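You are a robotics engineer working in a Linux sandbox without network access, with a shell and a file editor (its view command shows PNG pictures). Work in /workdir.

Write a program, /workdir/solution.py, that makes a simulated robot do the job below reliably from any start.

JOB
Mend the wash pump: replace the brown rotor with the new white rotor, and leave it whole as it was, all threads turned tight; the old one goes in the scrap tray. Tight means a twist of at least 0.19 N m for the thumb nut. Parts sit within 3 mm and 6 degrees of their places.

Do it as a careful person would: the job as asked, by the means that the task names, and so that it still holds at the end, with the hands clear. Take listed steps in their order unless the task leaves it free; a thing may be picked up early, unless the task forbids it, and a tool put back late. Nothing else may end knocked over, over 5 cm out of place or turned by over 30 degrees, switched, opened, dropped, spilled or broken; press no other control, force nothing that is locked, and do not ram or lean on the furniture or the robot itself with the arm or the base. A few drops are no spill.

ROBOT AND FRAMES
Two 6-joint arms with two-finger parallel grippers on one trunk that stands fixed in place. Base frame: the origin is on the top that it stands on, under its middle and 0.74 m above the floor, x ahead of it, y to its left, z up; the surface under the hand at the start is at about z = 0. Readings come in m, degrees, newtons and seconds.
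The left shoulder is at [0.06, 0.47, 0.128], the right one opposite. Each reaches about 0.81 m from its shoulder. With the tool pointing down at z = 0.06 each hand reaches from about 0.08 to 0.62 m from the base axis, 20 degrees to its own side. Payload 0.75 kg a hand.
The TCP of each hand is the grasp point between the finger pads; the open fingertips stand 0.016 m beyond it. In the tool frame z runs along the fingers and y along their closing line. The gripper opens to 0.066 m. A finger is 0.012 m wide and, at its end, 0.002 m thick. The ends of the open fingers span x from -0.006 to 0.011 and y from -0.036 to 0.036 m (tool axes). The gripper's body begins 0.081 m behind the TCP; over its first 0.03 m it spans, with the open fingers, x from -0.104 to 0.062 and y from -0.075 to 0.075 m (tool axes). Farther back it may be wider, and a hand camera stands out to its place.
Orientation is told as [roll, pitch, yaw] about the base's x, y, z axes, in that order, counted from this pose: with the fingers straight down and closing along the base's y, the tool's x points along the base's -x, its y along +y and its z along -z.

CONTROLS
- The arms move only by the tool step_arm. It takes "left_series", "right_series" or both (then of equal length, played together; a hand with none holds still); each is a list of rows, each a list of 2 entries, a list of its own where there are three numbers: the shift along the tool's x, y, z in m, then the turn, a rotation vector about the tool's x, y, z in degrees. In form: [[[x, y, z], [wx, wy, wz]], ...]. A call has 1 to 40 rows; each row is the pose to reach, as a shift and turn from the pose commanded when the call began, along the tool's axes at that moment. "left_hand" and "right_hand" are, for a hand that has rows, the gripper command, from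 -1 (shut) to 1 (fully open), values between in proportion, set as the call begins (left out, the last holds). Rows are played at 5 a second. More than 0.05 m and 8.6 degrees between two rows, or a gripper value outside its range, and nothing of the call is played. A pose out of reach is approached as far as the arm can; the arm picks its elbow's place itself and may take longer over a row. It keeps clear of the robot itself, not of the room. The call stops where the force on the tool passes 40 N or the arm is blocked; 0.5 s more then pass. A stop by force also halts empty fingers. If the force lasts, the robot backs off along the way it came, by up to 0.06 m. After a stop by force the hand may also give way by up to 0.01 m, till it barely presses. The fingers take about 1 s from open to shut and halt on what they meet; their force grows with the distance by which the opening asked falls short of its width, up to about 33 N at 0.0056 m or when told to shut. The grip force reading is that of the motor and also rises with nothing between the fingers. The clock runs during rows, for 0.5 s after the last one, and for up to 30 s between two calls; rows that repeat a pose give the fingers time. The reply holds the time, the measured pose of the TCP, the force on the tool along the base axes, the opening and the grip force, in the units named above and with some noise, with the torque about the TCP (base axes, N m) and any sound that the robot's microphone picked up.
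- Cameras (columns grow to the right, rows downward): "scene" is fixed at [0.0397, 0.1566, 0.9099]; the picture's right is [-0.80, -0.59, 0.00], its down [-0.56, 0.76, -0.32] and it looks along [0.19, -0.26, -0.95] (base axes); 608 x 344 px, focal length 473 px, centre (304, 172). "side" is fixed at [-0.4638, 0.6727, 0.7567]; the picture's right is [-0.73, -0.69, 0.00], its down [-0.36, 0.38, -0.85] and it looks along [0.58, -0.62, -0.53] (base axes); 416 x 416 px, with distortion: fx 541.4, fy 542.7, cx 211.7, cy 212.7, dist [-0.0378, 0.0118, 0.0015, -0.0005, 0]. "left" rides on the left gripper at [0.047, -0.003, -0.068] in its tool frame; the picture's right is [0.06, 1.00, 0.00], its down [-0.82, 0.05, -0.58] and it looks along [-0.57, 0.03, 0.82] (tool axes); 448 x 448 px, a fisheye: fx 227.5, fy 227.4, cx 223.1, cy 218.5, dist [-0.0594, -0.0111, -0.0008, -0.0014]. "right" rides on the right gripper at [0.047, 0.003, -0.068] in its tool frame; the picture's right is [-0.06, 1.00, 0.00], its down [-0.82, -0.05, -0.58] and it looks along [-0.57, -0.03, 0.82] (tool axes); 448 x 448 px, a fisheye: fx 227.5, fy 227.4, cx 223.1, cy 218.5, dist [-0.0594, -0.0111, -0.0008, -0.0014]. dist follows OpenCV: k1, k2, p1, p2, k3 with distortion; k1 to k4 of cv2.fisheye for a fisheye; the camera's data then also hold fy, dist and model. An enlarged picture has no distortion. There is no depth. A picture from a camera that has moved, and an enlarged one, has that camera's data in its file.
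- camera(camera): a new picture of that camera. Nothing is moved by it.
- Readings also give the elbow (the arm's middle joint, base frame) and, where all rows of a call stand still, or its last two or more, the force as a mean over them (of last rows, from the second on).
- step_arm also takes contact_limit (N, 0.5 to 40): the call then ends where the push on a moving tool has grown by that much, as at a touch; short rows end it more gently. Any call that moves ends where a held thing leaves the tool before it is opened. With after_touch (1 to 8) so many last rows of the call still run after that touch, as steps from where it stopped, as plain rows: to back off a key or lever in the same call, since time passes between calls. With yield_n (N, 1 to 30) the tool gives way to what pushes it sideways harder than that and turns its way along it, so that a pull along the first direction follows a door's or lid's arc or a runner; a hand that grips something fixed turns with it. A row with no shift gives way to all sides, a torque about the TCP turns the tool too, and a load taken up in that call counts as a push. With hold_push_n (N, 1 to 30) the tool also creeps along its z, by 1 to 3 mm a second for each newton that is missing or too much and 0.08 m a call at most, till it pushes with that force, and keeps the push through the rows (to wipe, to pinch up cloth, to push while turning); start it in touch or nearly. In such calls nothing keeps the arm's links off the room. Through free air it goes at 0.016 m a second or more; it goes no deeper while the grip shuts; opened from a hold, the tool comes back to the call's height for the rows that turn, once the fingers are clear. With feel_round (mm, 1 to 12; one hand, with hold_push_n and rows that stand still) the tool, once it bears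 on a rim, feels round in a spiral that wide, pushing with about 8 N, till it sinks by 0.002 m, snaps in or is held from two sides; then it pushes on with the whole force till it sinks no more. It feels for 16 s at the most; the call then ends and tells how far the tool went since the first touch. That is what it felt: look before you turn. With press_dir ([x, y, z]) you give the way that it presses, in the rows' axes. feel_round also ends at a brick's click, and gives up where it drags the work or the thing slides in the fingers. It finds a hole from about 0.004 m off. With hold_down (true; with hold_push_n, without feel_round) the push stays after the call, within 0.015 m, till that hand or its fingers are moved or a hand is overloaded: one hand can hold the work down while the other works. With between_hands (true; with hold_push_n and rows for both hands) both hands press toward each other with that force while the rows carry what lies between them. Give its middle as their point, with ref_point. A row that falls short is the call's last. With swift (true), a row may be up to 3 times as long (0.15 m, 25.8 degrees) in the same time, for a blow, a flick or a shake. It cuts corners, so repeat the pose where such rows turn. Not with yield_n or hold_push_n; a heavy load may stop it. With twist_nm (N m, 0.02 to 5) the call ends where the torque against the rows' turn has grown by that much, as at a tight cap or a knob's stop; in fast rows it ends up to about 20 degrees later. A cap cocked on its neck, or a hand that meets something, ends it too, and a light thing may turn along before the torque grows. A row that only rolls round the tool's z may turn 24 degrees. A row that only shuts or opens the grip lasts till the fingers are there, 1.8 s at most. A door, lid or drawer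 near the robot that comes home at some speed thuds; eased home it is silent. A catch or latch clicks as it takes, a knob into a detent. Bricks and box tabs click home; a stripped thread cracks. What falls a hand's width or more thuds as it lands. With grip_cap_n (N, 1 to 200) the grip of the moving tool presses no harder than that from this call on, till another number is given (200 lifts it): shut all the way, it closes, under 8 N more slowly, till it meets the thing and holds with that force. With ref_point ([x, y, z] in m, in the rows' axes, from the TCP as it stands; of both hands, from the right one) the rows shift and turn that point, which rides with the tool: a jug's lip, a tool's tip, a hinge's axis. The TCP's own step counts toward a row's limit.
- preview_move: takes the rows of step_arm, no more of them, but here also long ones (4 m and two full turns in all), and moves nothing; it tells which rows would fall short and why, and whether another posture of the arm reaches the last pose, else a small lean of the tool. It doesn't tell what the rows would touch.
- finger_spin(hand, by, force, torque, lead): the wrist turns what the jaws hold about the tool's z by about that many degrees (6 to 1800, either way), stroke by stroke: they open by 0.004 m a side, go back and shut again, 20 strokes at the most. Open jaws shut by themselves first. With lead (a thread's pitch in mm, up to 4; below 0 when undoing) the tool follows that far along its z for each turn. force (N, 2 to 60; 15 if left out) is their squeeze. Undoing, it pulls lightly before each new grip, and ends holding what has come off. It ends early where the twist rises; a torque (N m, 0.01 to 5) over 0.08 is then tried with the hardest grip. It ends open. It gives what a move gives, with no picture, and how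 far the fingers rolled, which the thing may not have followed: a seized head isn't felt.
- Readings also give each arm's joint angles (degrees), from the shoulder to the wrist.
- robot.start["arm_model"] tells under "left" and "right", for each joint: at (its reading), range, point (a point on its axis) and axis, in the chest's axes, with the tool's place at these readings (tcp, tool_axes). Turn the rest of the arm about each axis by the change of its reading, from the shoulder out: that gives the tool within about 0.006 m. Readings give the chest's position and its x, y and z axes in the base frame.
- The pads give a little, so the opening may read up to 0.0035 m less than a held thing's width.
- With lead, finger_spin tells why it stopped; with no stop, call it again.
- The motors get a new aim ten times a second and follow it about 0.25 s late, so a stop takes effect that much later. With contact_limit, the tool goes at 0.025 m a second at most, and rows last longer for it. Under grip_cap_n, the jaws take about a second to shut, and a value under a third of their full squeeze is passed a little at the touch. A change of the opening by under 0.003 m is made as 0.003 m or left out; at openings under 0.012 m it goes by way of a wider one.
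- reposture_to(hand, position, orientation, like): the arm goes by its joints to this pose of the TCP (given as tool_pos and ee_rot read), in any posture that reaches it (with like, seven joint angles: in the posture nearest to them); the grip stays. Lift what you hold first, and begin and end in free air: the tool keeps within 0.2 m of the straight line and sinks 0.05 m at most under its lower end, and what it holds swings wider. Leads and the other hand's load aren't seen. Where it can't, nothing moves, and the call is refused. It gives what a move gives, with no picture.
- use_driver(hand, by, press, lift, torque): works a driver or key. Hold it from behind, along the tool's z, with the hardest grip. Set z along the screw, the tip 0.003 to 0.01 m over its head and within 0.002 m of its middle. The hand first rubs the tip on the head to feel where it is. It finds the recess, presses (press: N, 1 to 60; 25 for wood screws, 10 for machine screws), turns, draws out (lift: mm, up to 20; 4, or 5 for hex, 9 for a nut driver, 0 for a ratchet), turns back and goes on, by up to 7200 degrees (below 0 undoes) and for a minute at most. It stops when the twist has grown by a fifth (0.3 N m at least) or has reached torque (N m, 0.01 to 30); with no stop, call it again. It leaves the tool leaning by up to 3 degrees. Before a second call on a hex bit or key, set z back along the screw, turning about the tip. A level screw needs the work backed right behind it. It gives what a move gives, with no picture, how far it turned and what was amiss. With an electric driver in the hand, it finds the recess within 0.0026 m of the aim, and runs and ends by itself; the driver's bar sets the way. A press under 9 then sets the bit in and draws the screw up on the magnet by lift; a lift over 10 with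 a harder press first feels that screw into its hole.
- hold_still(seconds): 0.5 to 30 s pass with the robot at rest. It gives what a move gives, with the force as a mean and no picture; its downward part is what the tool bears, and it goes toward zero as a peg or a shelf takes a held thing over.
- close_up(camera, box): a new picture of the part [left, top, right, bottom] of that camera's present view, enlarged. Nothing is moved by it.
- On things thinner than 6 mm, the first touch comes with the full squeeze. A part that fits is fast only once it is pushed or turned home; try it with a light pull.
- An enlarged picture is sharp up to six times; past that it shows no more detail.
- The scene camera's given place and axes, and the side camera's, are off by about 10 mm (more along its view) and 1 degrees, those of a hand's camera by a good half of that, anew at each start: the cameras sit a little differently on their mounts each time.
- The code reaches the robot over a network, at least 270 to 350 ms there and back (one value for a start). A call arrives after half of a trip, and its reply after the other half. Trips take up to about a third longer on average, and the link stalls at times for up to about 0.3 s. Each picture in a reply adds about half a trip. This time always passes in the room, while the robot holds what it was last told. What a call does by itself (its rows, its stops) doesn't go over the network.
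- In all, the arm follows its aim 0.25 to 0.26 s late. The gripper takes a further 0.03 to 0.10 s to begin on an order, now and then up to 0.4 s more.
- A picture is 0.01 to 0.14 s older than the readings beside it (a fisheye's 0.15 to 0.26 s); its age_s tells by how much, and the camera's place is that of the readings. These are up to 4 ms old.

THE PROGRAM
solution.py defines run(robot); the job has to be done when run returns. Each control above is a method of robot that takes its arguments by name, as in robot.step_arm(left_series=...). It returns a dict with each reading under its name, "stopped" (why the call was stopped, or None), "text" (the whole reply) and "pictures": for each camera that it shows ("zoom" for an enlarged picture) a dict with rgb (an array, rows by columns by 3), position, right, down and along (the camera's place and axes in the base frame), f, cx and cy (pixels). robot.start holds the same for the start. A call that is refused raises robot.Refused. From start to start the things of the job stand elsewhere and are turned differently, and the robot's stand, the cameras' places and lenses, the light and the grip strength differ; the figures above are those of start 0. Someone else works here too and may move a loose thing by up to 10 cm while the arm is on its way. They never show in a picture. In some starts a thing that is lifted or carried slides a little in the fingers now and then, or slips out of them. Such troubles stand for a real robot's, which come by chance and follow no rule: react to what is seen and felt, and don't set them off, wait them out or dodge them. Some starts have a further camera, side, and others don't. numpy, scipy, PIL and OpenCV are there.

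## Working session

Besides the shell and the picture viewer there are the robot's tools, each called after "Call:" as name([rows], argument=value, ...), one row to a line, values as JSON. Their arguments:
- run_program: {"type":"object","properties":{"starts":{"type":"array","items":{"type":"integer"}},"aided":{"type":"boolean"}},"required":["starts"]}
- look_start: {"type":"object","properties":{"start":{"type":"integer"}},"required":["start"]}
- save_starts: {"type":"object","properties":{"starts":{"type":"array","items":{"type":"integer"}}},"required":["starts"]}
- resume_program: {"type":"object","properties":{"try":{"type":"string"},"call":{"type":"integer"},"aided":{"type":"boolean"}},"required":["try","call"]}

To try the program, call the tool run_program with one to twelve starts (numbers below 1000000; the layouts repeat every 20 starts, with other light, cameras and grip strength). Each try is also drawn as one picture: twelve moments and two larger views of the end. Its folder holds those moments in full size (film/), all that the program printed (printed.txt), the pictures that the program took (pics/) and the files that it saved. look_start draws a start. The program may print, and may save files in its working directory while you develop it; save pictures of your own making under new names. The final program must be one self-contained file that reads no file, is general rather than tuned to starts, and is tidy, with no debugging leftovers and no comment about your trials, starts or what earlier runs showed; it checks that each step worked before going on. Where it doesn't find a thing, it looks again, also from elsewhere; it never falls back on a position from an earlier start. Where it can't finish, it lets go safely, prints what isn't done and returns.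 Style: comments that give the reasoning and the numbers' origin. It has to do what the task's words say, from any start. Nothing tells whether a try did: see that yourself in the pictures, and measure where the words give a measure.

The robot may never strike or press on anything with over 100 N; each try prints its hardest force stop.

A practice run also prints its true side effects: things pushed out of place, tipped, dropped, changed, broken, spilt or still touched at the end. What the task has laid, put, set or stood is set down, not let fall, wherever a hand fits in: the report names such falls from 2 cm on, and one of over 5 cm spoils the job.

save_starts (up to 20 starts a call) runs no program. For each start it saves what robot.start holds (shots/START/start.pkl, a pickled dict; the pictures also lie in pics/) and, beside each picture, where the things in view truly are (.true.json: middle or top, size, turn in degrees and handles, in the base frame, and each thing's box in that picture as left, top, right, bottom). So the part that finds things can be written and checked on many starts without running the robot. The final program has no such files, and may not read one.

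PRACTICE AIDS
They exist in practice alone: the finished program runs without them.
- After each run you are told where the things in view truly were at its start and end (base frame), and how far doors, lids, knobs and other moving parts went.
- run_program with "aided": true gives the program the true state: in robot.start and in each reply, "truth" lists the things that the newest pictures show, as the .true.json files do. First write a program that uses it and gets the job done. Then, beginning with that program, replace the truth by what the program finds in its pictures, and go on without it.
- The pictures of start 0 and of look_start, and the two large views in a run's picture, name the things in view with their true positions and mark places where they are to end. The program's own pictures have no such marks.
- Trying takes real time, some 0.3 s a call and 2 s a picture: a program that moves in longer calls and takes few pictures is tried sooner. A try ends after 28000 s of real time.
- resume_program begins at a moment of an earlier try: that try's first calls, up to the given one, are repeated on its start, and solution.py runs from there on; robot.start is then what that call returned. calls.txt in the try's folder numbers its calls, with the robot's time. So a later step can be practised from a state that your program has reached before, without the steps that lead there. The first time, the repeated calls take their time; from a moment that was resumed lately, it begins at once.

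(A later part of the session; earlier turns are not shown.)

```bash
cd /workdir && for f in dev/b.sh dev/rig3.py dev/t11.py dev/drops.py dev/exp_drop.py dev/job.py dev/res.py dev/resume.py dev/ed.py dev/tools.py; do echo "=== $f"; cat $f; done; ls runs; df -h . | tail -1
```

```text
=== dev/b.sh
cd /workdir; (cat src/*.py; echo "TRACE='calibrate identify lift seat back_off'.split()"; cat dev/rig3.py $1 $2) > solution.py; python -c "import ast;ast.parse(open('solution.py').read())"
=== dev/rig3.py


# ---- development rig ----
import pickle,time,traceback
np.set_printoptions(precision=2,suppress=True,linewidth=200)
LOG=[]; FITS=[]
_call=Link.call
def _logged(self,name,**k):
    if not LOG: LOG.append(('start',{},self.robot.start))
    t=time.time(); r=_call(self,name,**k); LOG.append((name,k,dict(r,real=time.time()-t)))
    if r.get('stopped'): note('STOP',name,r['stopped'])
    for l in r['text'].split('\n'):
        if 'sound' in l or 'heard' in l: note('SOUND',l)
    return r
Link.call=_logged
import sys
NOTES=open('notes.txt','w')
_print=print
def print(*a,**k): _print(*a,file=NOTES,flush=True); _print(*a) if not str(a[0]).startswith('#') else None
def note(*a): print(f'#{len(LOG)-1}',*[np.round(x,2) if isinstance(x,(float,np.floating)) else x for x in a])
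_picture=Arm.picture
def _pic(self,points=None):
    p=_picture(self,points); p.n=len(LOG)-1; LOG[-1][2]['note']=dict(camera=p.pose,mount=self.mount(),width=self.width,side=self.side,grey=self.grey,fits=[]); return p
Arm.picture=_pic
_fit=Crew.fit
def _f(self,arm,picture,thing,guess,*a,**k):
    f=_fit(self,arm,picture,thing,guess,*a,**k)
    if hasattr(f,'rows'): LOG[picture.n][2]['note']['fits'].append(dict(name=thing.name,view=f.view,rows=f.rows,matched=f.matched,share=f.share,pose=f.pose,guess=guess,plate=self.plate.pose,held=arm.held is thing))
    return f
Crew.fit=_f
def _trace(cls,name):
    f=getattr(cls,name)
    def g(self,*a,**k):
        note(f't={self.link.readings["clock"]:.0f}',name,*[getattr(x,'name',getattr(x,'side','')) for x in a]); return f(self,*a,**k)
    setattr(cls,name,g)
for _n in TRACE: _trace(Repair,_n)
_init=Repair.__init__
def _i(self,robot): _init(self,robot); JOB.append(self)
JOB=[]; Repair.__init__=_i
_run=run
def run(robot):
    t=time.time()
    try: _run(robot)
    finally:
        print('real',round(time.time()-t),'cpu',round(time.process_time()))
        b=JOB[0].bench; LOG[0][2]['bench']=dict(bare=b.bare,clutter=b.clutter,heights=b.heights)
        pickle.dump(LOG,open('log.pkl','wb'))

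# snapshots
import io,zlib,base64
class _P(pickle.Pickler):
    def persistent_id(s,o):
        if isinstance(o,type) and globals().get(o.__name__) is o and o.__name__!='partial' and o.__module__==Link.__module__: return o.__name__
        if isinstance(o,Link): return 'link'
        if isinstance(o,np.ndarray) and o.shape==(448,448,3) or isinstance(o,np.ndarray) and o.shape==(448,448,4): return 'none'
def _snap(job):
    b=io.BytesIO(); _P(b).dump(job.__dict__); return base64.b64encode(zlib.compress(b.getvalue())).decode()
def _restore(job,text):
    class U(pickle.Unpickler):
        def persistent_load(s,i): return job.link if i=='link' else None if i=='none' else globals()[i]
    job.__dict__.update(U(io.BytesIO(zlib.decompress(base64.b64decode(text)))).load())
SNAPS=[]; RESUME=None; STOP=None; OFFSET=0
_steps=Repair.steps
def _st(self):
    first=0
    if RESUME:
        first=RESUME[0]; _restore(self,RESUME[1]); now=self.link.readings
        for k,r in SINCE:
            self.link.readings=r; arm=self.left if 'left_series' in k else self.right; row=k[arm.side+'_series'][-1]
            arm.aim=arm.reported() if r['stopped'] else arm.aim@nudge(np.r_[1000*np.array(row[0]),row[1]])
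        self.link.readings=now
        if 'experiment' in globals(): return [('experiment',lambda:experiment(self) or True)]
    def wrap(i,name,f):
        def g():
            if not SNAPS or SNAPS[-1][0]!=i: SNAPS.append((i,OFFSET+max(0,len(LOG)-1),_snap(self))); note(f't={self.link.readings["clock"]:.0f} STEP {i}',name)
            return f()
        return g
    return [(name,wrap(i,name,f)) for i,(name,f) in enumerate(_steps(self))][first:STOP]
Repair.steps=_st
_run2=run
def run(robot):
    if RESUME:
        st=dict(robot.start if 'left_tool_pos' in robot.start else robot.hold_still(seconds=0.5)); st.update(FIRST); 
        class R:
            start=st; Refused=robot.Refused
            def __getattr__(s,n): return getattr(robot,n)
        r=R()
    try: _run2(r if RESUME else robot)
    finally: pickle.dump((SNAPS,{k:LOG[0][2][k] for k in ('pictures','arm_model','chest position')}),open('snaps.pkl','wb'))

def true(name,near=None):
    for _,_,r in LOG[::-1]:
        t=r.get('truth')
        if t:
            T=[x for x in (t['things'] if isinstance(t,dict) else t) if name in x['name'] and 'centre' in x]
            if near is not None: T=[x for x in T if abs(1000*x['centre'][1]-near)<30]
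            if T: return f"{np.rint(1000*np.array(T[0]['centre'])).astype(int)} y{T[0]['yaw']:.0f} t{T[0]['tilt']}"
=== dev/t11.py
exec(open('/workdir/dev/drops.py').read())
import time, itertools
from multiprocessing import Pool
cv2.setNumThreads(1)
D=all_drops()
def crew_for(x):
    c=Crew.__new__(Crew); c.plate,c.motor=Plate('plate',x['plate']),Motor('motor',x['motor'])
    parts={p.name:p for p in [Nut("first thumb nut"), Nut("second thumb nut"),Housing("housing"), Ring("diffuser ring"),Rotor("brown rotor", "tan"), Rotor("white rotor", "white","black")]}
    for n,p in parts.items(): p.pose=x['others'][n]
    part=parts[x['name']]; part.pose=None
    c.bench=Bench([c.plate,c.motor]+[p for p in parts.values() if p.pose is not None and p.pose[2,3]>30]); return c,part
def arm_of(p): return NS(mount=lambda:p.note['mount'],width=p.note['width'],held=None,tool=p.pose@inverse(p.note['mount']))
def dp(x,n): p=dpic(x,n); p.hand=(p.note['mount'],p.note['width']); return p
def one(i):
    x=D[i]; c,part=crew_for(x); t=time.process_time()
    true=1000*np.array(x['last']['centre'])+(x['plate'][:3,3]-(1000*np.array(x['true_motor']['centre'])+(14,0,0)))*(1,1,0)
    tops=c.bench.tops(); rank=[]
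    for n in (x['wide'],x['pics'][0]):
        S=spots_like(dp(x,n),part,tops); d=[length((s-true)[:2]) for s in S]; k=[j for j in range(len(S)) if d[j]<40]; rank.append(f"{k[0] if k else '-'}/{len(S)}")
    m=x['pics'][0]; z=dp(x,m+1); s=S[np.argmin(d)] if k else true
    G=likely_poses(z,part,s,np.array([0.]))
    G+=[g@pose((0,0,2*part.heart),turn([180,0,0])) for g in G[:2]] if part.heart<15 else []
    fits=[c.fit(arm_of(z),z,part,g,[4,4,4,8,8,8],15) for g in G]
    worth=lambda f:f.count*(2-1/max(f.share,0.01))
    order=sorted(range(len(fits)),key=lambda j:-worth(fits[j])); top=[]
    for j in order:
        f=fits[j]; f.j=j
        if all(np.abs(f.pose-g.pose)[:3,[0,2] if part.symmetry==360 else [2]].max()>0.3 for g in top): top.append(f)
    out=f"{i:2d} {x['name'][:14]:14s} t{x['last']['tilt']:3d} {time.process_time()-t:4.1f}s {rank} "+' | '.join(f"#{f.j} t{tilt_of(f.pose):3.0f} {f.share:.2f} {worth(f):3.0f}" for f in top[:3])+f"  d{carry(top[0].pose,(0,0,part.height/2))-true}"
    return out,[draw(z,top[:1],k=220/z.size[0],tag=i)]
if __name__=='__main__':
    ids=[int(a) for a in sys.argv[1:]] or range(len(D))
    R=Pool(2).map(one,ids,1)
    for o,_ in R: print(o)
    sheet([im for _,I in R for im in I],9)
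=== dev/drops.py
exec(open('/workdir/dev/job.py').read())
def all_drops():
    if os.path.exists('/workdir/dev/drops_all.pkl'): return pickle.load(open('/workdir/dev/drops_all.pkl','rb'))
    D=[]
    for d in sorted(glob.glob('/workdir/runs/017_*')):
        if not os.path.exists(d+'/drops.pkl'): continue
        LOG=getlog(d)
        for x in pickle.load(open(d+'/drops.pkl','rb')):
            x['run']=d[-7:].strip('_s').replace('tart',''); x['data']={}
            for n in [x['wide']]+[m+k for m in x['pics'] for k in (0,1)]:
                r=LOG[n][2]; x['data'][n]=(list(r['pictures'].values())[0],{k:v for k,v in r['note'].items() if k!='fits'})
            last=[t for n in x['data'] for t in LOG[n][2]['truth'] if t['name']==x['truth']['name'] and np.linalg.norm(np.array(t['centre'])-x['truth']['centre'])<0.03]
            x['last']=last[-1]; x['true_motor']=[t for t in LOG[0][2]['truth'] if 'motor' in t['name']][0]
            D.append(x)
    pickle.dump(D,open('/workdir/dev/drops_all.pkl','wb')); return D
def dpic(x,n):
    d,note=x['data'][n]; p=Picture(d,note['grey']); p.pose=note['camera']; p.note=note; return p
=== dev/exp_drop.py

# ---- experiment: drop each part and photograph it ----
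RNG=[None]; DROPS=[]
def things():
    for _,_,r in LOG[::-1]:
        if r.get('truth'): return r['truth']
def drop(self,arm):
    rng=RNG[0]=RNG[0] or np.random.default_rng(int(1e4*abs(self.link.robot.start['left_tool_pos'][0])))
    part=arm.held
    near=self.parking(arm)+(0,30 if arm is self.left else -30,0)
    places=self.bench.free_places(self.housing,near)
    place=places[0] if len(places) else near
    lean=rng.choice([0,0,20,35,-30]); h=rng.uniform(50,120)
    tool=pose(place+(0,0,h+part.waist+TIP),turn([0,0,arm.outward(place)+rng.uniform(-30,30)])@turn([0,-lean,0])@FINGERS_DOWN)
    if not arm.reaches(tool): tool=pointing_down(tool[:3,3],arm.outward(place)); lean=0
    self.travel(arm,tool); before=part.middle; arm.picture()
    arm.held=None; part.pose=None; arm.fingers(66); self.link.call('hold_still',seconds=2)
    self.look_at(arm,place,330,0); n0=len(LOG); self.bench.survey(arm.picture(),arm); self.scene_picture()
    key={'first':'nut','second':'nut','housing':'housing','diffuser':'ring','brown':'brown','white':'white'}[part.name.split()[0]]
    T=[x for n in (n0,n0+1) for x in LOG[n][2]['truth'] if key in x['name'] and 'centre' in x]
    T=[x for x in T if not any(o is not part and isinstance(o,type(part)) and o.pose is not None and length(o.middle-1000*np.array(x['centre']))<14 for o in self.bench.things)]
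    if not T: note('DROP lost',part.name); return
    x=T[0]; c=1000*np.array(x['centre']); note('DROP',part.name,'lean',lean,'h',h,'moved',c-before,'tilt',x['tilt'],'size',x['size'])
    if c[2]<-20 or length(c-arm.shoulder)>600: return
    part.pose=upright((c[0],c[1],max(0,c[2]-part.height/2)),x['yaw']+90); pics=[]
    for height,aside,spin in ((160,35,0),(130,70,80),(130,70,-80)):
        try: self.look_at(arm,c,height,aside,spin)
        except Trouble as t: note(str(t)); continue
        pics.append(len(LOG)); arm.picture(); arm.picture(box_about(c,part.span+22))
    DROPS.append(dict(name=part.name,truth=x,wide=n0,pics=pics,plate=self.plate.pose,motor=self.motor.pose,others={t.name:t.pose for t in self.bench.things}))
    pickle.dump(DROPS,open('drops.pkl','wb'))
def _steps2(self):
    def one(part):
        def f():
            arm=self.find(part); self.take(arm,part); drop(self,arm); return True
        return f
    return [("pump",self.prepare),("white",partial(self.find,self.new_rotor)),("room",self.find_room)]+[(p.name,one(p)) for p in self.nuts+[self.housing,self.ring,self.old_rotor,self.new_rotor]]
_steps=_steps2
Nut.twist=0
=== dev/job.py
exec(open('/workdir/dev/tools.py').read())
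import io,zlib,base64
from types import SimpleNamespace as NS
def restore(run,step):
    S,F=pickle.load(open(rundir(run)+'/snaps.pkl','rb')); i,call,text=[s for s in S if s[0]==step][0]
    LOG=getlog(run); job=Repair(NS(start=LOG[0][2]))
    class U(pickle.Unpickler):
        def persistent_load(s,i): return job.link if i=='link' else None if i=='none' else globals()[i]
    job.__dict__.update(U(io.BytesIO(zlib.decompress(base64.b64decode(text)))).load())
    job.link.readings=[r for _,_,r in LOG[:call-S[0][1]+1] if 'left_tool_pos' in r][-1]
    return job,LOG
def benchmap(job,k=3):
    b=job.bench; im=np.zeros(b.bare.shape+(3,),np.uint8); im[b.bare]=(120,120,120); im[b.clutter]=(0,0,200); im[b.heights>0]=(0,140,255)
    for t in b.known():
        d=distances(carry(inverse(t.pose),GRID.reshape(-1,3)+[0,0,t.solids[0][5]+1]),t.solids).reshape(b.bare.shape); im[d<0]=(255,100,0)
    return cv2.resize(im[::-1,::-1],None,fx=k,fy=k,interpolation=cv2.INTER_NEAREST)
=== dev/res.py
# res.py RUNDIR STEP [CALL] -> dev/resume.py ; prints the call number
import pickle,sys,base64,zlib
S,F=pickle.load(open(sys.argv[1]+'/snaps.pkl','rb')); i,call,text=[s for s in S if s[0]==int(sys.argv[2])][0]
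F['pictures']={k:{**v,'rgb':v['rgb'][::4,::4]} for k,v in F['pictures'].items()}
pack=lambda o:f"pickle.loads(zlib.decompress(base64.b64decode('{base64.b64encode(zlib.compress(pickle.dumps(o))).decode()}')))"
since=[]
if len(sys.argv)>3:
    LOG=pickle.load(open(sys.argv[1]+'/log.pkl','rb')); off=S[0][1]
    since=[(k,{a:b for a,b in r.items() if a not in('pictures','text','truth','note')}) for name,k,r in LOG[call-off+1:int(sys.argv[3])-off+1] if name=='step_arm']; call=int(sys.argv[3])
open('/workdir/dev/resume.py','w').write(f"\nRESUME=({i},'{text}')\nOFFSET={call}\nFIRST={pack(F)}\nSINCE={pack(since)}\n")
print('call',call)
=== dev/resume.py

RESUME=(9,'eJzt3QVcFE//B3BOMLB57Mbu7mJOsbE7ECU9GgmxGzEQUc/A7p8tFioqg4Ld3YWd2B0PMKsC3h17XZ/3//X39Njdm/nc7Mz3do/fM9Zsjm1jgUmSUeIKIWYerl7uYpGgS+LfnF38xSGmzXw9xV0qjhMn/lQkSP6Bn6uTs1iUISSjo8je1UscktE6+ZHbKCSDfeJu+b0CPH2GVRvg6O3rXM0zwMPf1d7X136YOCT7AF9nR28vP3/fAEd/8ezEvZO3FIdk9nJim8wW25gEia0FDuJgcVdxBRuBTaYgsShXSEYn/2E+zkm7ZHBpIJ4ymf3UNETQRNyxY8d2vxIl/2Fj4i92mGJdo2nWKyt9+rcVVrSdcfBDhbLCBeGJvnQVjsi7ufW94atIcp8jegkHJ21Yo61QnLhbSEZfe69Bib3LKbJIaoUoz5822GSYJBYVmWI9MHm/u84x3KMw+dGkL/v32C7cv03Yo9BFKHF74e/tB/zz8+R2ZPLxdvXy95PYEFPWkLBTJxNl7yh0SWI3invh7kLJzw8UJoXza8xA9vztQPZ8zDD273I+bD8PD/Y4cTgLrJC/sHaSWAe23SPueYE/F6gD+3k/f9ZwM/uhzrKbbZLG2ZtJ7UqgNaOyj8pw+Am5blFnU69mD8jvn0t7/s2xiT0i6j+gEwdML/B6zxMy4NFQnxPeW+imvllviBK3b7294X/XhA9IuN2BxlVft6KvrzVZuSbvdDJ2cGD0/Llh1N5D0LfQzwTCmi3y9pT0tpvZmLFmj13xOtusUonNXBS7u0GOL0PI8IAfc1r5T6PJab3wE64oNW5oi3xDSIUvqw6dTjxsfLmy+yrPDiPJP6/iKFxbMbPPtRXTyIPh9W8cHhNGmux9fKzGzwSanOplD2HaWFJ7ndzMgMSGDvJ1HiahoaZByc0syEaRPTucpQM32uy5N8fD2csv8VTr7OroH+Dr/OeUNfUd5CAOMfPy9kp8LiSjp2vye9gm+VwfLimWDIn/KBiSwTXFeSgqKukszB3D5haT34+sHf7eHk4y0x6boZXpm1Prafkm7ULqD3xGBgQ9aRyZNZ4kp5VpsPDd5tLVN75LIJbXLMXZnZeTGJ8Cm+2yriF1ksbidgehMM+ZSha7w8iY+46NG+aPJ1/bdPVa5vSMvVv7fHmlHZLRxdvR3kNK9xNbmTt5Yx+PP2cOO3Udnb38faWllrRb8glzwZ17b9zZbpldXP1EzsMkDkK2n2XCsdjmm1w302bj44/M3zuJVrUu+jy+Xjt6JGr39Eyve1KWrY+3X+JBeieOlaxJMQ/w9A7w8pcZ9tDd7aqS+ZvI2/ByfrbFntEnZxICIlziaef+ta6+WtJa6De9738d3iaQ7Ksc3Fo0XUtW+fXPeuLrMjK2XOCkF88zxSx22r6u5KMy5Lz7TeFEr3h6qvjp8+EVnpG3TRf7e5frEsMr7Owurokzry+P5t7JPjrb4b6byMq7uUVfKz6jl533tyveI56ezNn3g11MW2HxUYMmjklsbuXIPQcqn1hLlqzpX6vQ1KXkacPrN944CGIcX751LPzJibQZYed2rV88zSi+f2Bz3WfkY7EPToIHXfk1N5Ozr6+3r6SZrgB7t3ZPd7JrYrbtLTHfOP1IZe8LJCLm1eQNS85T0bDn19pMzB5zeE2OViVqbCVh/nGfJ3X7RDe+8/apXT6Utn9444TZtggy5Ne1/73fXivm8aeHo1dubxJzzb/KSt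cbT+i3BiOjCg84S3pf3fxgY9R4GhI51yvQdDM5ZdXkcOjXa+TCvDK1vy49TJsmbN5wolkguSvOvXhYcBSNW2VqvrowpeXiLgzJPecg6TKOipcVW0Svjp7X32zoPHJ/Nz3X+1IgG0VZHb2H2Pu62ns5ShqQBWwKJL8XzScnngLDT86w7ld9NakfnKvIwvqz6JH1Jn5DZwWTEJLH75VtbmJ6cbkga8vmtK9JkeHhT1eRMjNK5FtReTBd0sf5pn9hF5rjdaaPb8ddIi8tCi/r0mgLuWW1w6rPz3BqOqdfr6CdXUgVj/Y3Nx93Ja9rdZmxdcMAUq/BnSnmW2uRigU+dzLpU4TsdYjI5pWvDD2d9eJs29YjyILWZ33NN3QmlkF9D/WLbEDFr0Iy3Q8sS1uH2pSy7dKd5hg7d9uNYzVJMa69N9qcab3aNI5YuZ9OuJ1tM11v5bPA59NPq4v9v790r+lD13a2LFC05yzq7WnnM6ZMBCk202fYMdEk8nLF2pe7rM/Qv...
< truncated lines 225-229 >
...26/sZYNQkJArDULzxt5QhSrtEWsWJ5PD/jx2oypCe1vpzq93/qeoetP5OlAwwo5f4F6XT/5scRkUM81ljm/Dr+ztRLyAdhvm6vxNDGcKf9b+KYf4ARYQxAvmCoQzhIzCUIfIIDGWIPMJvpQzR6+9EzbEiF31AVEX2UXSVIVrn7x8pQ/DLEg50+ztRIz7U+hmF3+nvtDBcBOHft5QhEfL/+T5V+eOg9FNUxUm+KDJK/W5e/df1M351jhX1VudSkJaeMvRVobq/9CwlQxkiD/x3j8BQhvARGMoQeQSGMkQe4RcrQ1F0lCEKw1DrQdCJbn3jbGAC7ht/eDYQtv4Ew1BrgFFzhr6nDK1k6ZQ/PO2/yhn6CYb5KrpFr/P3b8cwtLYKjygXzfjsonc28KvCEH8ZwzCUIfLAjBF+9QgMZQgfgaEMkUdgKEPkEX4rZSjv8ye+TVXXP9eAB1jO62GeT0s2AaygecJsh51BP6kMSZKN/DFV0coA5H6XqmDhF4UWvq8MbaickrxQ5L/KGaJQ1Tcqq3rjFzSqmoKzDJ3O378dVVGrbFG/Gb3Kql81/P5bq+kzlCHywH/3CAxlCB+BoQyRR2AoQ+QRfrEyVPn5s99mmKLPSzGxUihaj9932P6kMlRENuv7DEPxp9QWkrDv+wxDSXemlYn/njKkLH53VZL2f5Uz9BMM81V0S9IYfzx/AsNgrykFupopn35EuY0/0/mbcsHIGfo3McwfoIgwRiBfMJQhfASGMkQegaEMkUf4rZShTjp1mWrHSdjH1QIsp+E6NpVjNKKqePZTzTuH6NVfp9bVlDST+UHOEK3sOjUlu5XqKH8iZ+g7vbXp5AwJke/Pf0VVlF/RlCH8V0VGp/6cnKGva2HRU4a+MTP/zkxshjJEHvjvHoGhDOEjMJQh8ggMZYg8wi9Whj7RyXumRreuHdEXHCxGDHPitbB1x326tSVHUZyOataPGAbPuKWmrdDLGYJFcSSkOksItGR/p87Q/yBniA7DUJUh1bf4hdFrnBz+BIah3HOqMoT9DMPQEqD/zhPxDGWIPDBjhF89AkMZwkdgKEPkERjKEHmE30kZOsH9+fffpqo6Vc7yMYaIqj4jgQCiKuvpcze7GP2kMrQOF0y+G2+jJANjFK9Kr2L3pc8y1ThCwaH//DTZwp+Ot+EunHbLtSjH96nKEIWqiozicO/+B1AVTYSjpmTToaqvUoUYp8mK8An6r6Iqb/oDU3/9R+s6//cRGMoQPgJDGSKPwFCGyCP8WmXoxMrPn/0Bw1CVIddlR0pZfL7FMJS0H4IylPojhin70p/SVAo63YWpp8m+E936nyhDXzPM18rQK9yp0qkz9NsxDK2jM/WCmmv+DYah3muGMkR+1/4gZej7XUeOhLjpNU4MLZShfNBYbOSI2WUfAGZ7unXyPEor0+ens2ocbV4BeO3TcqHoKDQtz5WFSD2UOURdq6Bvl2DkJBYhAI0eznGa5HMAwO2Xj4w89pT78wjY842Sc5z6HqLb8PAWH8u7vejlLPFLfXGS0G7CVy444a7rS4Dpb3ZZPKvyKcC284RU8oiUkm3o8GtLWJrDDmBRfr190PbzAGYI+0nzhFyi2eCzh8Voy255AI2P3VtuXfMRQGuJKhbDBbpkGzrKT/U2HQxCNgTmGT+TcAVYUBjX0jeyt2k2+IxY8clxFnpamiumipTNkwaYVQK2zyb2CNmGp7b37KHfQwDzPzp0nT4kDWC2w/IAP7CHZoM3x/v+S5tEATSRT910/KQagFZFCy1z11mTbWjX6hHmD81BNkjqWt3yawTQ6czR0gsVe2k27HF8w5k1ihtgKnNaJpr0TASYhXBr+OEuv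M1C6xbvyzmLEwG8fDjMNKbiLNrT5VRV5W1ToNngqczdE76iFtnwKaE1itQLxRI7Ndldh9ygAGtrWcZ2jUseYLBF/bKefxKA4ewKTzY+aqPZsLtaUiTsVCrAwPGiztNmugAzbbU7MmKA3LQOtpi7r81nQbue7Ne7LXtn8SFj+ocPBmcE0mxwD82/sle2DD2LwZsHbq/yAdBcpWB6eSPeWqt1RlffZjM0HwoyhI99qjsK4Kn6Rw+Hd56j2eA+b4/btbd5AJN2Gh7RvJcDTc67QWOESjjJNjSJ5zffvHsBwMy1q5vm3PNENgiOZ00puUuzwbXxDHd0hASak8/aeCY8Rw/F1PDl0mcnyc1xsRbly5hRgj7ArrgLzywMngBgzOYtLG585jQbXO2M1NNq8gG2tqj0+geQBjBDp7lBfaeXkm2oT9X4sDKSGcD0sSHL7Jo3o2ehx//+BYs0zYadfOUbp3d1AGiY0V84WMKJbojtqtei+fh8aBq/KOpd+Ta0Mq5TEyu3qAAwdtHjEd3c9jQbnK+09lYcRB5DJKP13qKeYIDpKT99fvdRBNmGh3MKdm2fegfA5FSb5WH7ngN48bDqnmEtfpoNjnYbtURv2AK49fCkt7e6WQE06Js71ns83n6kfhfbgOnQJoBdHIrp2LP8E4BnRwecv+ieR7PBcex4V+/9y9C61qMgVtS4FGBaS5wsL/E/J9tQc3ho3NRZEH1Qf/BmaAWa1TlXDl5wnmBAs2GH3STmrsx+APWMuM2vkvoN640c6l1GaYlT28EhMncwEWDZqTOmrp1ZDmB8g2plhspzmg125y6sHrUxFsCxM3bu6pdwILVbvqmip9ZPtqFymNmwIlUdUcFq45difNfQ5HxWnfTymADNBmsm4cfVXsiH6SyZt8szbSqAWhzvqmt3RJFtqNkiMVLLZDzAMnWys3yCHwOYmLZuRc4hQovfbRvC2F5flQNQqKpkDUuAMMCU+m7XBMriLZJuPSrS3h4zDODxcvEABZlMZMNUIb9JOXU0G8yOtYZHFiIbNF9zpPOTlAP1uQIve46SG5hglcVB3NJ8sgC7wLQrt+/oFPRYd8tGR7gTWh3Pk0pYW1w7DkCFG0zps0gNm4UyuzK4OsjtibCz9h2BjR+eASw8oF9kcG8+gBdkmHrsF26l137khDwd+Cs2niKpHE+Av/xHz9ZL6/b+ZJHJez8KC1KhZdoXJ7HoFsqmJozv+9+HBSkqlfDXpQS+Sm2ihgXptB+hwp/LZzZCyNV7+/20HOdfJ2A1Uz5ETW2iA39f6VbEJ/Q3CVj/LvhzuTI086kPwEwiyrgWzwgEmM3bRlkBDzOc+UJLxnll9AFYfNF8kbJsEGI+l+FA9utFtLVsL9fbI2XWVQDqZ/Qqsd5HPt5Waq7ze/YUnPl0u/zlFYQAVnhoV8VVptEAi2Vxbasx5SDw1ofXV59FVCEbOAdX7GgqRLw1sK5aZ8oKnPkse8Z6PMGQDWPbDjtu0kBrWYW8hG4gN4H5Wutbrl5fBaD20O7Gi2L1yIYl+XsX1SfgzPf67tL6WysBljew67DJPDeAHfUf7ajOQ/NMmLdvS93B7EaEF6eyIrRHxQLMrO+18BuhDzjzrR03K1SoGLGvkabLRx07ALNaJV5K9EkRmC/52emx6zhJrdYSRl4l+Xjb2ZHH2ybgLcbaj3Wtm3MLPZhLmhaZItEhCMciozbaKp6n2eA1+cOGmffCkA3zRwYqRc4HmNGrcTmlmCfOfGyzHe7MKwXwau4VnoCQauTjh3SC3ywTpNng1Sxpyn0B/Ymqo/V6xzbkgm3HXKk/7EkmFezpUllh3vIygGVlSNmvm54FYJipp87MqDSaDR4S6XmLW9BTMpJ6ElDpwoI4oya1+pj3Xpz52L1ZRpuMRfx9cat8W4gX4i2ui86Z5uU0G3YLvIswXKIJoHLu5GdHj+9Ee4DZfElqvSdx5rPYwOwocx4t3Z41TxPX3Qcwgt9KT7ia8CzcDo/POCqK3OrWvgeZFmgXgWmdd5+YSWmt9ThE725fFfpuhedF2G6KPUC8pVH0WBNzpdmwa8cHI9MGawDlfUT9ggocANy26IzbrEh8PrScVg/LswcASwvgbp2/qB3A0y3BiaA1h2bDzrqxsvbmGPr65h/G+JwYhzjj4PgJk13wls/1o/wj1qw/BOCVAS/JBOYb6FkceFg0xWYKzQaXy7LNC6eiaSArAYTvI48JLdctbau/hLdaa0rq9BF+txxgKSxPx7Nd2oW489ZuS/to2m4KcxJITphJ6mir3bzySgUiNky55tpipY/kWBasdfGZm2WKMCRXOl5UQQPRZU7+x1Un61fTbHBmqt9QM1UXQKme9XnaC9A9M99UdYAHbyiJNcxQy5CLQ6wT7/xWUMMXzZvYGOWMn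DF8NBvsnXuG8zaIob2QkbdbAqnNsOypd+1xXGSCh/c6FCcsGXJHX//E2UG/fl7EOr3LdEN6aM2SocOmvNxkFR4AxXnXLhlLardsuiWAiY2yPjz0a94xZTwfwGJq9XldNUjc6Yh5CD4IotmwfW/aQI1HB3oE7Y9bq0m5Sese+SUK4U0MYaXWsxl2Q3vQK/nKcw+r70lkA5ejfI6oJM0GW747NcJ7xAFcrnpta8icVMTfhipPFdfge4CagZDtDUmlADupPfu6/HVE8AmSyod97UJoNljMKT8m66sMMFWnzdHhZ9FCITTZYVg1D2/HXnb03GPDKaFoO6q55IF1NQLxLPmrPAk3I2k2WF6GI9WcPQDkrRZ4oOv1DvF3uWGK8iGcv6tMd+gwcTsDLPCOmM44czS1ksZ5pLlOvEMbYdm0TarH0IYWE2cukBMXRjsOpT6/hfuiya3QsWQfxZAlRuiDJ250t7QLow+ks0DplaNv0mU+IzrMRy2B+XLHtg2Wa9A+bXOTuJkuF91DgrSWc49wlviu4EfBDlpeO+78v8V8+75kvu+2Gf5fMB/+Jb7FfJSfqI3Gf0KnzXC8u5sNrxViPr+A440nXiPmI8d/f4MSmFT466bcczqCH/aXBy3/ROZjpIL9G0dgpILhIzBSwcgjMFLByCP8Vqlge+ikgrXxpbUve4uoqpXkkmYgqlqVpL1L4hHd8lG0VDBJspHfV9IoaUlFlBgsvZZzX0X0sO8k2NM7JEi+Gz8RRv2aqqipYJSfUMKo9MpH/XZURcsA+/LiJw8J/hdhVMqH/2CqYqSCkQf+u0dgpILhIzBSwcgjMFLByCP84lSwkM+f/TbD3COFAzcTWs7RYZhvKEM/SgXDKCUwIbWmEZ1CB1RBiAoz/7Ey9B+Uj/oJhlFjw39Cp7D4b8cwX08fSk7YN6OBZ79KZ/87GeZPVIa+Hw3cHz4m9pMwwEywWXND47kBZsf5YZyKCRseDay4midupAdgMatC29rVFwFMHHqlzRc4kpAB9iZ7kiEHF4AGYbGTEqv7AbROyGmxsrlL1qifPZoVfrFsC/r2g/V7VxZGASz5AvsYtqmTCBlgK3iYs8YnAMyoxfliZ8BLgNnEdC9gMRYg2/CMR0/SQMEWwKJr+60fDogCmFB+sn980gdCNDA8SkZjE2Jw/Yjirf4D+QBacSt9WG4ei0fi3gwIipc8RjbkczONud8LsESbtw/kVGcSooGNbtsSSdk2hhNu+t1U6wfYdqEw/6F50mQb2h0LJhwtcgGwgEk/svHsCgDjY5Si2zQlCNHAtelvVdtSAdQ9+ZQ/zkgaQPPQOvaEg1fxSNzMsqAzvmrIBq8u//UzpwEsXvh2q7JrLiEDbBKWUsyOVgh9gyqP5FAfgG3Len9b3qODbENbcYdfB7YKwMu+HhIrQm3QG2nL/sjgzQtCBtilewevcXsCqB08OuvQ7RsAmo7TLb7XhmfCta6JnFtQ/QHZsF5qWqLlIYDFdgcIrtI6TsgAM7oU7LsGLU46+doyXSJnAWb5QjhuQyQeHW5lLfmQ0uoPYPaTTVIlN/kAjGPJqQ282kHIAPt0a6pmdy+Amq68BqsfoYdizGW66GZeDB6J2xFswL8b3ehCWaYj9ne80RrNBPwOLHpPs2FXulbvCN8jANPiV9KXbdMFmHm9VMfxKW/INrRI2cyQEJgFYCZ3WUXhtmgAz1iNSD3Otptmg5sc65GhhQYAamgtK8vdiaHJqf/hodT1JDwSp7T89oCzGVqTWZPmufifR35kaVWoyiZaPBFzGQ732cp1D2AaYVo6BiPDAGZaJrZ6FT85jgYfvxrUVpkcAmDaTRlOsSATAKODKkvMnJYQMsCOHhUsX6ALoNqylaavmtF80PXQXTNew4NsQ/0VSy4TflJjqhK3Cp/8ZoBFWDzY+rHPh5ABpuC5i7VJHGBqbDs7mV7MBphxLseKKgkHsg31Zk8ELa4KAJhsEPM+OWMmgKc21hg+WNtEyAB7ZDJuEUTzQWWUUNRGGQ70UEKb0iySP+CROKEi4yMXlgDs0i7HoLtz0gAWFn/63tvK6TQbHMJHMRs0pAJsM7uqY48/H3pBtkSyvn9SRbah9n60iqw+mg9nmc9v9p2xHsCTgxMjdsFKmg32vHsM9990AlAhgad+ZoAwuiGpQQ597wzwSNxJbJP3wocAyxEIVU3djgHsWLegBfeCiTQbbO+YhEokJAFMftrjx+/PTwSY3rraE3sL8PtQI7vYZwcbL4CnrSpX+601BzD01J5W+QWmhAyw2uqkN/uzAQSr7oVs9kZuUsmrwrnFRBmPxI1u85ecKAKwzPIWtsMxhgALcu4ZfbqH9i0wK4vRw3X33gBsI/9xo5PO+WhyCtTr8LdqkG2ovBhoq8O2G8BjHbHXb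Rrmoot1gslSuxNpNphvlxY6cIgZQOlcS8Pe4jAAN5565BMmj68Pt7qMg2/N0wPYhR1bsl/1jAVYAA/7yvuvPKkjrB+wMf34xvECKHx2V+yiESkzcqUg08ppiyeSbQjIrb59T8wfTaQm1r1P03LQv6ywCDwUs5tuNDCZTmEIKvPN3exi+BBNj3yYQerhS5f5qOcAVHEU/T7zvaewynhKNPDR93WrtC8DU/9EBhiV+b5ISUPMR/laX+lWf1Y0sPlLUvipDDDaXzOigX8+812qcOgTR+7PJL2m1uqAKFphpe4EzXeXwJmv2aqBI1kdwKvZO2pH3Ed+JbZDbop+5Q0C84VZzy9+cBLx1kv/Dq4a9C7auFe0PcRpCXtW+jb0zQu0ThefPTdw5EwnWli59ew1jkURmK/YzrtyHyeyYVXd2lHCNxDrfGD9YOv1CGc+pYcWks4j0OQ8cL90ZU03gIdFuV5yNIQReOuBjtTjJOR5dZS3Mxuxoz/ZnltcEnFDGGe+Cs75e/pmAOz6jOFJ4T130SrGr6RWxspCyEIrf6QXOWyE3GpBB6ewgwDALC6vc7UfxjNd2vMy9dyilQFMNz6fUtD/Cd04EaVdI4M0CdlXi7p6l69AbnVLHK9pi8pT5GmGBMawR+C+ra02PfbMQDrAbgZkOhxu5wFY3vI68ZrGDwTurJu8Y5ZDBLIBvBdUW4a2tKYulmnth5jJNjzlH2JyOcEN4AnXY3K+XkcBFpMgx7zRaJDAW+d9zUx19wCo2pv6jjXpNbJh+TtdwXVCZBueNBUcfjkNwfWtV7dcTm8pQOC1kdlS9AwhG2+PRbGgDfoWmJH54zVOMqSL205NdipPceZzy9E7nOaCvK6zdmW+ewCiZ73GYVU22vkJ6Dp4dkSJRQCAm6O104SskTFWG2/mdHez4sw3LdrS4eRugJXVvklVZfcEWIH6joXXB0sI3JkTpWbCjLDbQCTebL4T4qKtdlE2a0eMxpnvgvyBdqFRADsQeOT4zs3ofU564TWJ6fBzAm+tn6i5Di1OUGGLpMFLUraNhWZyw4Rbe8g2PD7Bv7k5FC1UNy/ndo68cBwtzqZ3pBUitQgnD1g4e5/bsKIvGhlrstWkCkGw/AzpERQf31QRtCBzGpoGJ/JaJk+9gXYRKQEjRyhtmE/gLf9rh188RJwh+2nSU30S65iZR1lUbN+AM9/I5cqT0h0AdiNsouCZ62iEKy6cZb77GggnD9REhbe5VqB/zZY1+1PaVIBtEVI/cMWSnOUNG9ZrRkbXn0BObtPNuIRENFQqr82pRIexhIz76L2xKmPRLkn61HUBY/U3AJo4JvSNdcMzn2p3mLpnqKKpeH3HoPHZ00poTh7UahDiIzCfc/TQqqUVCDc199ZKdOsj+FNl0zh09/Eqsg0PU18sNF2FcCwhyWaxT+A2gJ2/mpfsLXmLwFvLZ51KWI8ewTr9kvmtpIx7I8+S6fx++Kmge/V5AZPOrQJYqeyOIxxL0bPIjfEPHY5oJ3Bnj56Y/egyxN8jJjrsJt2HTe2i3EwVTWQb7s/W9r06/Ahg597qccXwsQAs3az7pfyBj4SM+1JFo9HmRgCusCxdzlw/H8CtE7rbQCE5GIhVyq1Z4LUcedgSzt3nPDFFgF2+nMBReLiCcPLA+eYtP1JmpOo+bX2fHISmUlfUc16tUSPbUHXguKa7uBMitij5S3M9h9CF/4hT+d0tNBsMMlcHXORFS8iCnFmPp8bVosVqjqcMbxU5jw0r25bHmjV2CsCuPZ+TOcocIBCvvmgnLKxOs0HuafVE3QL0nNfGNmiXySBqlN7nOfAOP9MDTzpJmgUcmYwm87S8kRGqaK+QrbaCK2vaVbrMB+nEKjM/ltrqv0c4XsY1tTUfbYAKPCGJSugWA6PUr/hxBlgR9U8pF7QSCl8f+cz+6sjnP5n1/6U/pVO2QtKYDRc0v2a+VNZl/M93EY98vpP5qB9c9et1PipI0NX5vmp1Q8UOxpHPP5f5HCReL+8m8da6/Su94zTQ6tY+WWfpE/wUVedkv1edb+UBLOWv3C30EpFd0lyO8m75bkLW/6yyFNftaBk1uJIoWKUVCOC22Aefkj+uwpnPP3/S3m6EF7l6hsrPnRBUJuempsx8zErgrUFjkwFPtJYZVVQMzV4ogWyIHVq84MkFnPkK3A88ehUJ4I0lR0+tsbgPYOKM8pCSta8IOl9LoevbXrQM6NdNn6xkh/yKefvSnMOc+AnHdinu8SlpNmghtioRiitdjkjFLsahZ5U8gbd26dfsMa5HnHHnCVczKSvSzuhVfBsHfh86rOteNQ7vBbBszYX0CVqDACaMFeCd9NiTwJ1Jr8uL5RDq6fbrtHX48yH/yv+WyeLjZVxj+zBBw2/2C4Cdzv6gfXrAAmDxC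xQc/VQIJ7k83xlfjktD7k+fqXalDF8rsmHe6PlM4fjJvvaZiXv7VDYBeHvjUpuDSSIAnu3nEtzyTJiY9d9edbpEDLkTFocSozFp6IbcsixIXoizTsulAPV65mgAdzm2eO7V6wBYbN35xLxuSMj653s/DjsdjDhjc5OW5FxkjM2r2RHGx/Bn0XZ4tEDyAl9kQ3imy14PBQDjjp/pvtj0jpD1L5TgwjzQCKBm5xp/z5dnAdTuOFUxriEV19gabtQ8cUoGMGifgXOYLbrRMc/OhKYH7Sdk/e909dXjRcynmbv3SbI8mg/Wdbd1Sx+wkG14UnLsbdlacQBvibIo7eaoAPBM3xQj8XjCqdtdjmnvyxxuA6hR9kq0dfwGBOJMb+aHPzUi29Agf3Yf+7IS5CZlRhzk60W8dXqgS7sPTCBk/ZeEbNwSdxFxhpDEVNEV6MKqRO+y23tc72weHqPs4DoNwJu1V4v2Lt8IYIx8jNrSGppaCV3yRwQOsKFXRy3uDJDpPoRAfLr7qznx+AnHh5fjLeayxKMPpp8onaGwBWAR8zTkLdJotIQ5TVHzdrJB1qlGj4sMykhB+5D0uzrNdXim+WPr6x/grCb0Xnh0VmuVHQXwtGTwUGguYT44j4rWSrmBXkkVV2n+GpZTAMqrKPYwgTSyDff5bwv3bsAAjFfQvxzDiVgnTN3L4X1RMiHr3zjLqMlzKcCUVz3cFBaP5qTZ6Xlt91aS1UpYV7+5JCLxAIDX5+/xEz7XA2B42+xFfhaTCVn/mw/sWysiDaDigZSTh0nMJ719qCIdpyWsKnS6v30heluSByouP9dBG7NjQdZSL5d5E7L+De0FtoR8RKgndu3CJxL0mBzW/Bi6PxvXGhWS41tsJQEsKd9TFxeWB2DYnoacE/I9hKz/Fb5efBqIF+RmZhufwjwBXPmpf6zDZPyU5Z0xk5XE100EMO3cy4bhLbMAFhgrosO2i3Dq1vxd8aET6xDybth075LtjTS0WHnaKzQ046dh7l25rzqkg3xM8e6ue7WyXAAen1I7aln6U0LW/80jlkcOoi2QTGRM7PomNH+nmpzkvzM8QLahpE3Kvft0BoAZl43m1EnMB5i/KLvcqOfDhKz/2nNey993AMiy2O7BmnmlAFOy7loiFotrrmnsVotcGmwBvOKhfWfxgQiE2512YQosRXSZ7z4d5ku/9HzSW0e0Q2aZScqXQwzTvJPU6fAnT3o24+7xx+0NKSUn4PdjuzTmo3LIPxDbpZP1T9X5qMz3EzpfVDdJGSXqfD2ChztGXvh1+Wm5X1T3oFvmA35VqoxC3Azm+82Zz3zJ/wPRCaCv')))
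=== dev/ed.py
def sub(f,a,b,n=1):
    f='/workdir/'+f; s=open(f).read(); assert s.count(a)>=1,(f,a); open(f,'w').write(s.replace(a,b) if n==0 else s.replace(a,b,n))
def between(f,a,b,new):
    f='/workdir/'+f; s=open(f).read(); i=s.index(a); j=s.index(b,i) if b else len(s); open(f,'w').write(s[:i]+new+s[j:])
=== dev/tools.py
import json,glob,os,sys,pickle
for f in sorted(glob.glob('/workdir/src/*.py')): exec(compile(open(f).read(),f,'exec'))
np.set_printoptions(precision=2,suppress=True,linewidth=200)
def rundir(run): return glob.glob(f'/workdir/runs/{int(run):03d}_*')[0] if not str(run).startswith('/') else run
def raw(run,n):
    f=glob.glob(f'{rundir(run)}/pics/{n}*.png')[0][:-4]
    d=json.load(open(f+'.json')); d={k:(np.array(v) if isinstance(v,list) else v) for k,v in d.items()}
    d['rgb']=cv2.imread(f+'.png')[:,:,::-1].copy(); return d
def load(run,n,cam='left'): return Picture(raw(run,n),bench_grey(raw(run,'000_'+cam)['rgb']))
def draw(pic,fits=(),k=1,tag='',outl=()):
    im=np.clip(np.sqrt(np.maximum(pic.rgb,0))*170,0,255).astype(np.uint8)[:,:,::-1]; im=cv2.resize(im,None,fx=k,fy=k,interpolation=cv2.INTER_CUBIC)
    def dot(u,c): 
        if np.abs(u).max()<1e4: cv2.circle(im,tuple(np.rint(((u+0.5)*k-0.5)*16).astype(int)),14,c,-1,cv2.LINE_AA,4)
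    for f in fits:
        if not hasattr(f,'rows'): continue
        for u,m in zip(pic.pixels(carry(f.view,f.rows[:,:3])),f.matched): dot(u,(0,255,0) if m else (0,0,255))
    for v,P in outl:
        for u in pic.pixels(carry(v,np.array(P)[:,:3])): dot(u,(255,255,0))
    cv2.putText(im,str(tag),(3,14),0,0.5,(0,255,255),1); return im
def sheet(I,cols=4,out='/workdir/pics/m.png'):
    H=max(i.shape[0] for i in I); W=max(i.shape[1] for i in I)
    I=[np.pad(i,((0,H-i.shape[0]),(0,W-i.shape[1]),(0,0))) for i in I]
    while len(I)%cols: I.append(I[0]*0)
    cv2.imwrite(out,np.vstack([np.hstack(I[i:i+cols]) for i in range(0,len(I),cols)]))
def six(T): return np.r_[T[:3,3],turn_vector(T)]
def getlog(run): return pickle.load(open(rundir(run)+'/log.pkl','rb'))
def logpic(LOG,n,cam='left'):
    r=LOG[n][2]['pictures']; d=r.get('zoom') or r.get(cam) or list(r.values())[0]
    return Picture(d,bench_grey(LOG[0][2]['pictures'][cam]['rgb']))
def notepic(LOG,n):
    note=LOG[n][2]['note']; p=logpic(LOG,n,note['side']); p.camera=note['camera']; p.note=note; p.n=n; return p
def rect(p,c,z,half=36,k=11):
    g=np.arange(-half*k,half*k)/k; X,Y=np.meshgrid(g,g)
    P=np.stack([c[0]-Y,c[1]-X,0*X+z],-1); u=p.pixels(carry(inverse(p.camera),P.reshape(-1,3))).reshape(X.shape+(2,))
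    im=np.clip(np.sqrt(np.maximum(p.sample(p.rgb,u),0))*170,0,255).astype(np.uint8)[:,:,::-1].copy()
    for r in range(5,half+1,5):
        for a in range(0,360,90):
            cv2.ellipse(im,(half*k,half*k),(r*k,r*k),0,a-4,a+4,(0,255,0),1)
    cv2.putText(im,f'{p.n} z{z}',(3,14),0,0.5,(0,255,255),1); return im
from scipy.optimize import least_squares
def fitcirc(pics,c,r,z,inner,mix=0,step=0.05,solids=(),side=0,span=90,fixz=False,tag='',fixc=False):
    x=np.array([c[0],c[1],r,z],float); x0=x.copy()
    for spread in (6,4,2.5,1.5):
        obs=[]
        for p in pics:
            eye=p.camera[:3,3]-[x[0],x[1],0]
            rows=circle(np.array([0,0,x[3]]),x[2],inner,mix,step,90,None if not side else side*eye,span)
            rows=rows[~hidden(rows[:,:3],eye,solids)]
            if len(rows)<5: continue
            v=inverse(p.camera)@pose((x[0],x[1],0)); u,nn=in_picture(p,rows,v); ok=p.inside(u,4)
            if ok.sum()<5: continue
            g,f=nearest_edges(p,rows[ok],u[ok],nn[ok],spread)
            obs.append((p,unit(rows[ok][f][:,:3]*[1,1,0]),(u[ok]+g[:,None]*nn[ok])[f],nn[ok][f]))
        def res(y): return np.concatenate([((p.pixels(carry(inverse(p.camera),d*y[2]+[y[0],y[1],y[3]]))-t)*nn).sum(1) for p,d,t,nn in obs]+[[1000*fixz*(y[3]-z)],1000*fixc*(y[:2]-x0[:2])])
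        s=least_squares(res,x,loss='cauchy',f_scale=max(0.7,spread/2)); x=s.x
    print(f'{tag:22s} c {x[:2]} r {x[2]:.2f} z {x[3]:.2f}  n {len(s.fun)} med {np.median(np.abs(s.fun)):.2f}'); return x
002_start4
003_start4
004_start4
005_start4
006_start4
006_start9
007_start1
007_start4
007_start8
007_start9
008_start1
009_start1
010_start1
010_start2
011_start1
012_start12
012_start6
013_start1
014_start1
014_start6
014_start9
015_start6
016_start0
016_start10
016_start12
016_start14
016_start16
016_start18
016_start19
016_start2
016_start3
016_start5
016_start7
016_start9
017_start0
017_start1
017_start11
017_start13
017_start15
017_start16
017_start17
017_start2
017_start3
017_start4
017_start6
017_start8
/dev/vda        252G  6.1G   76G   8% /
```

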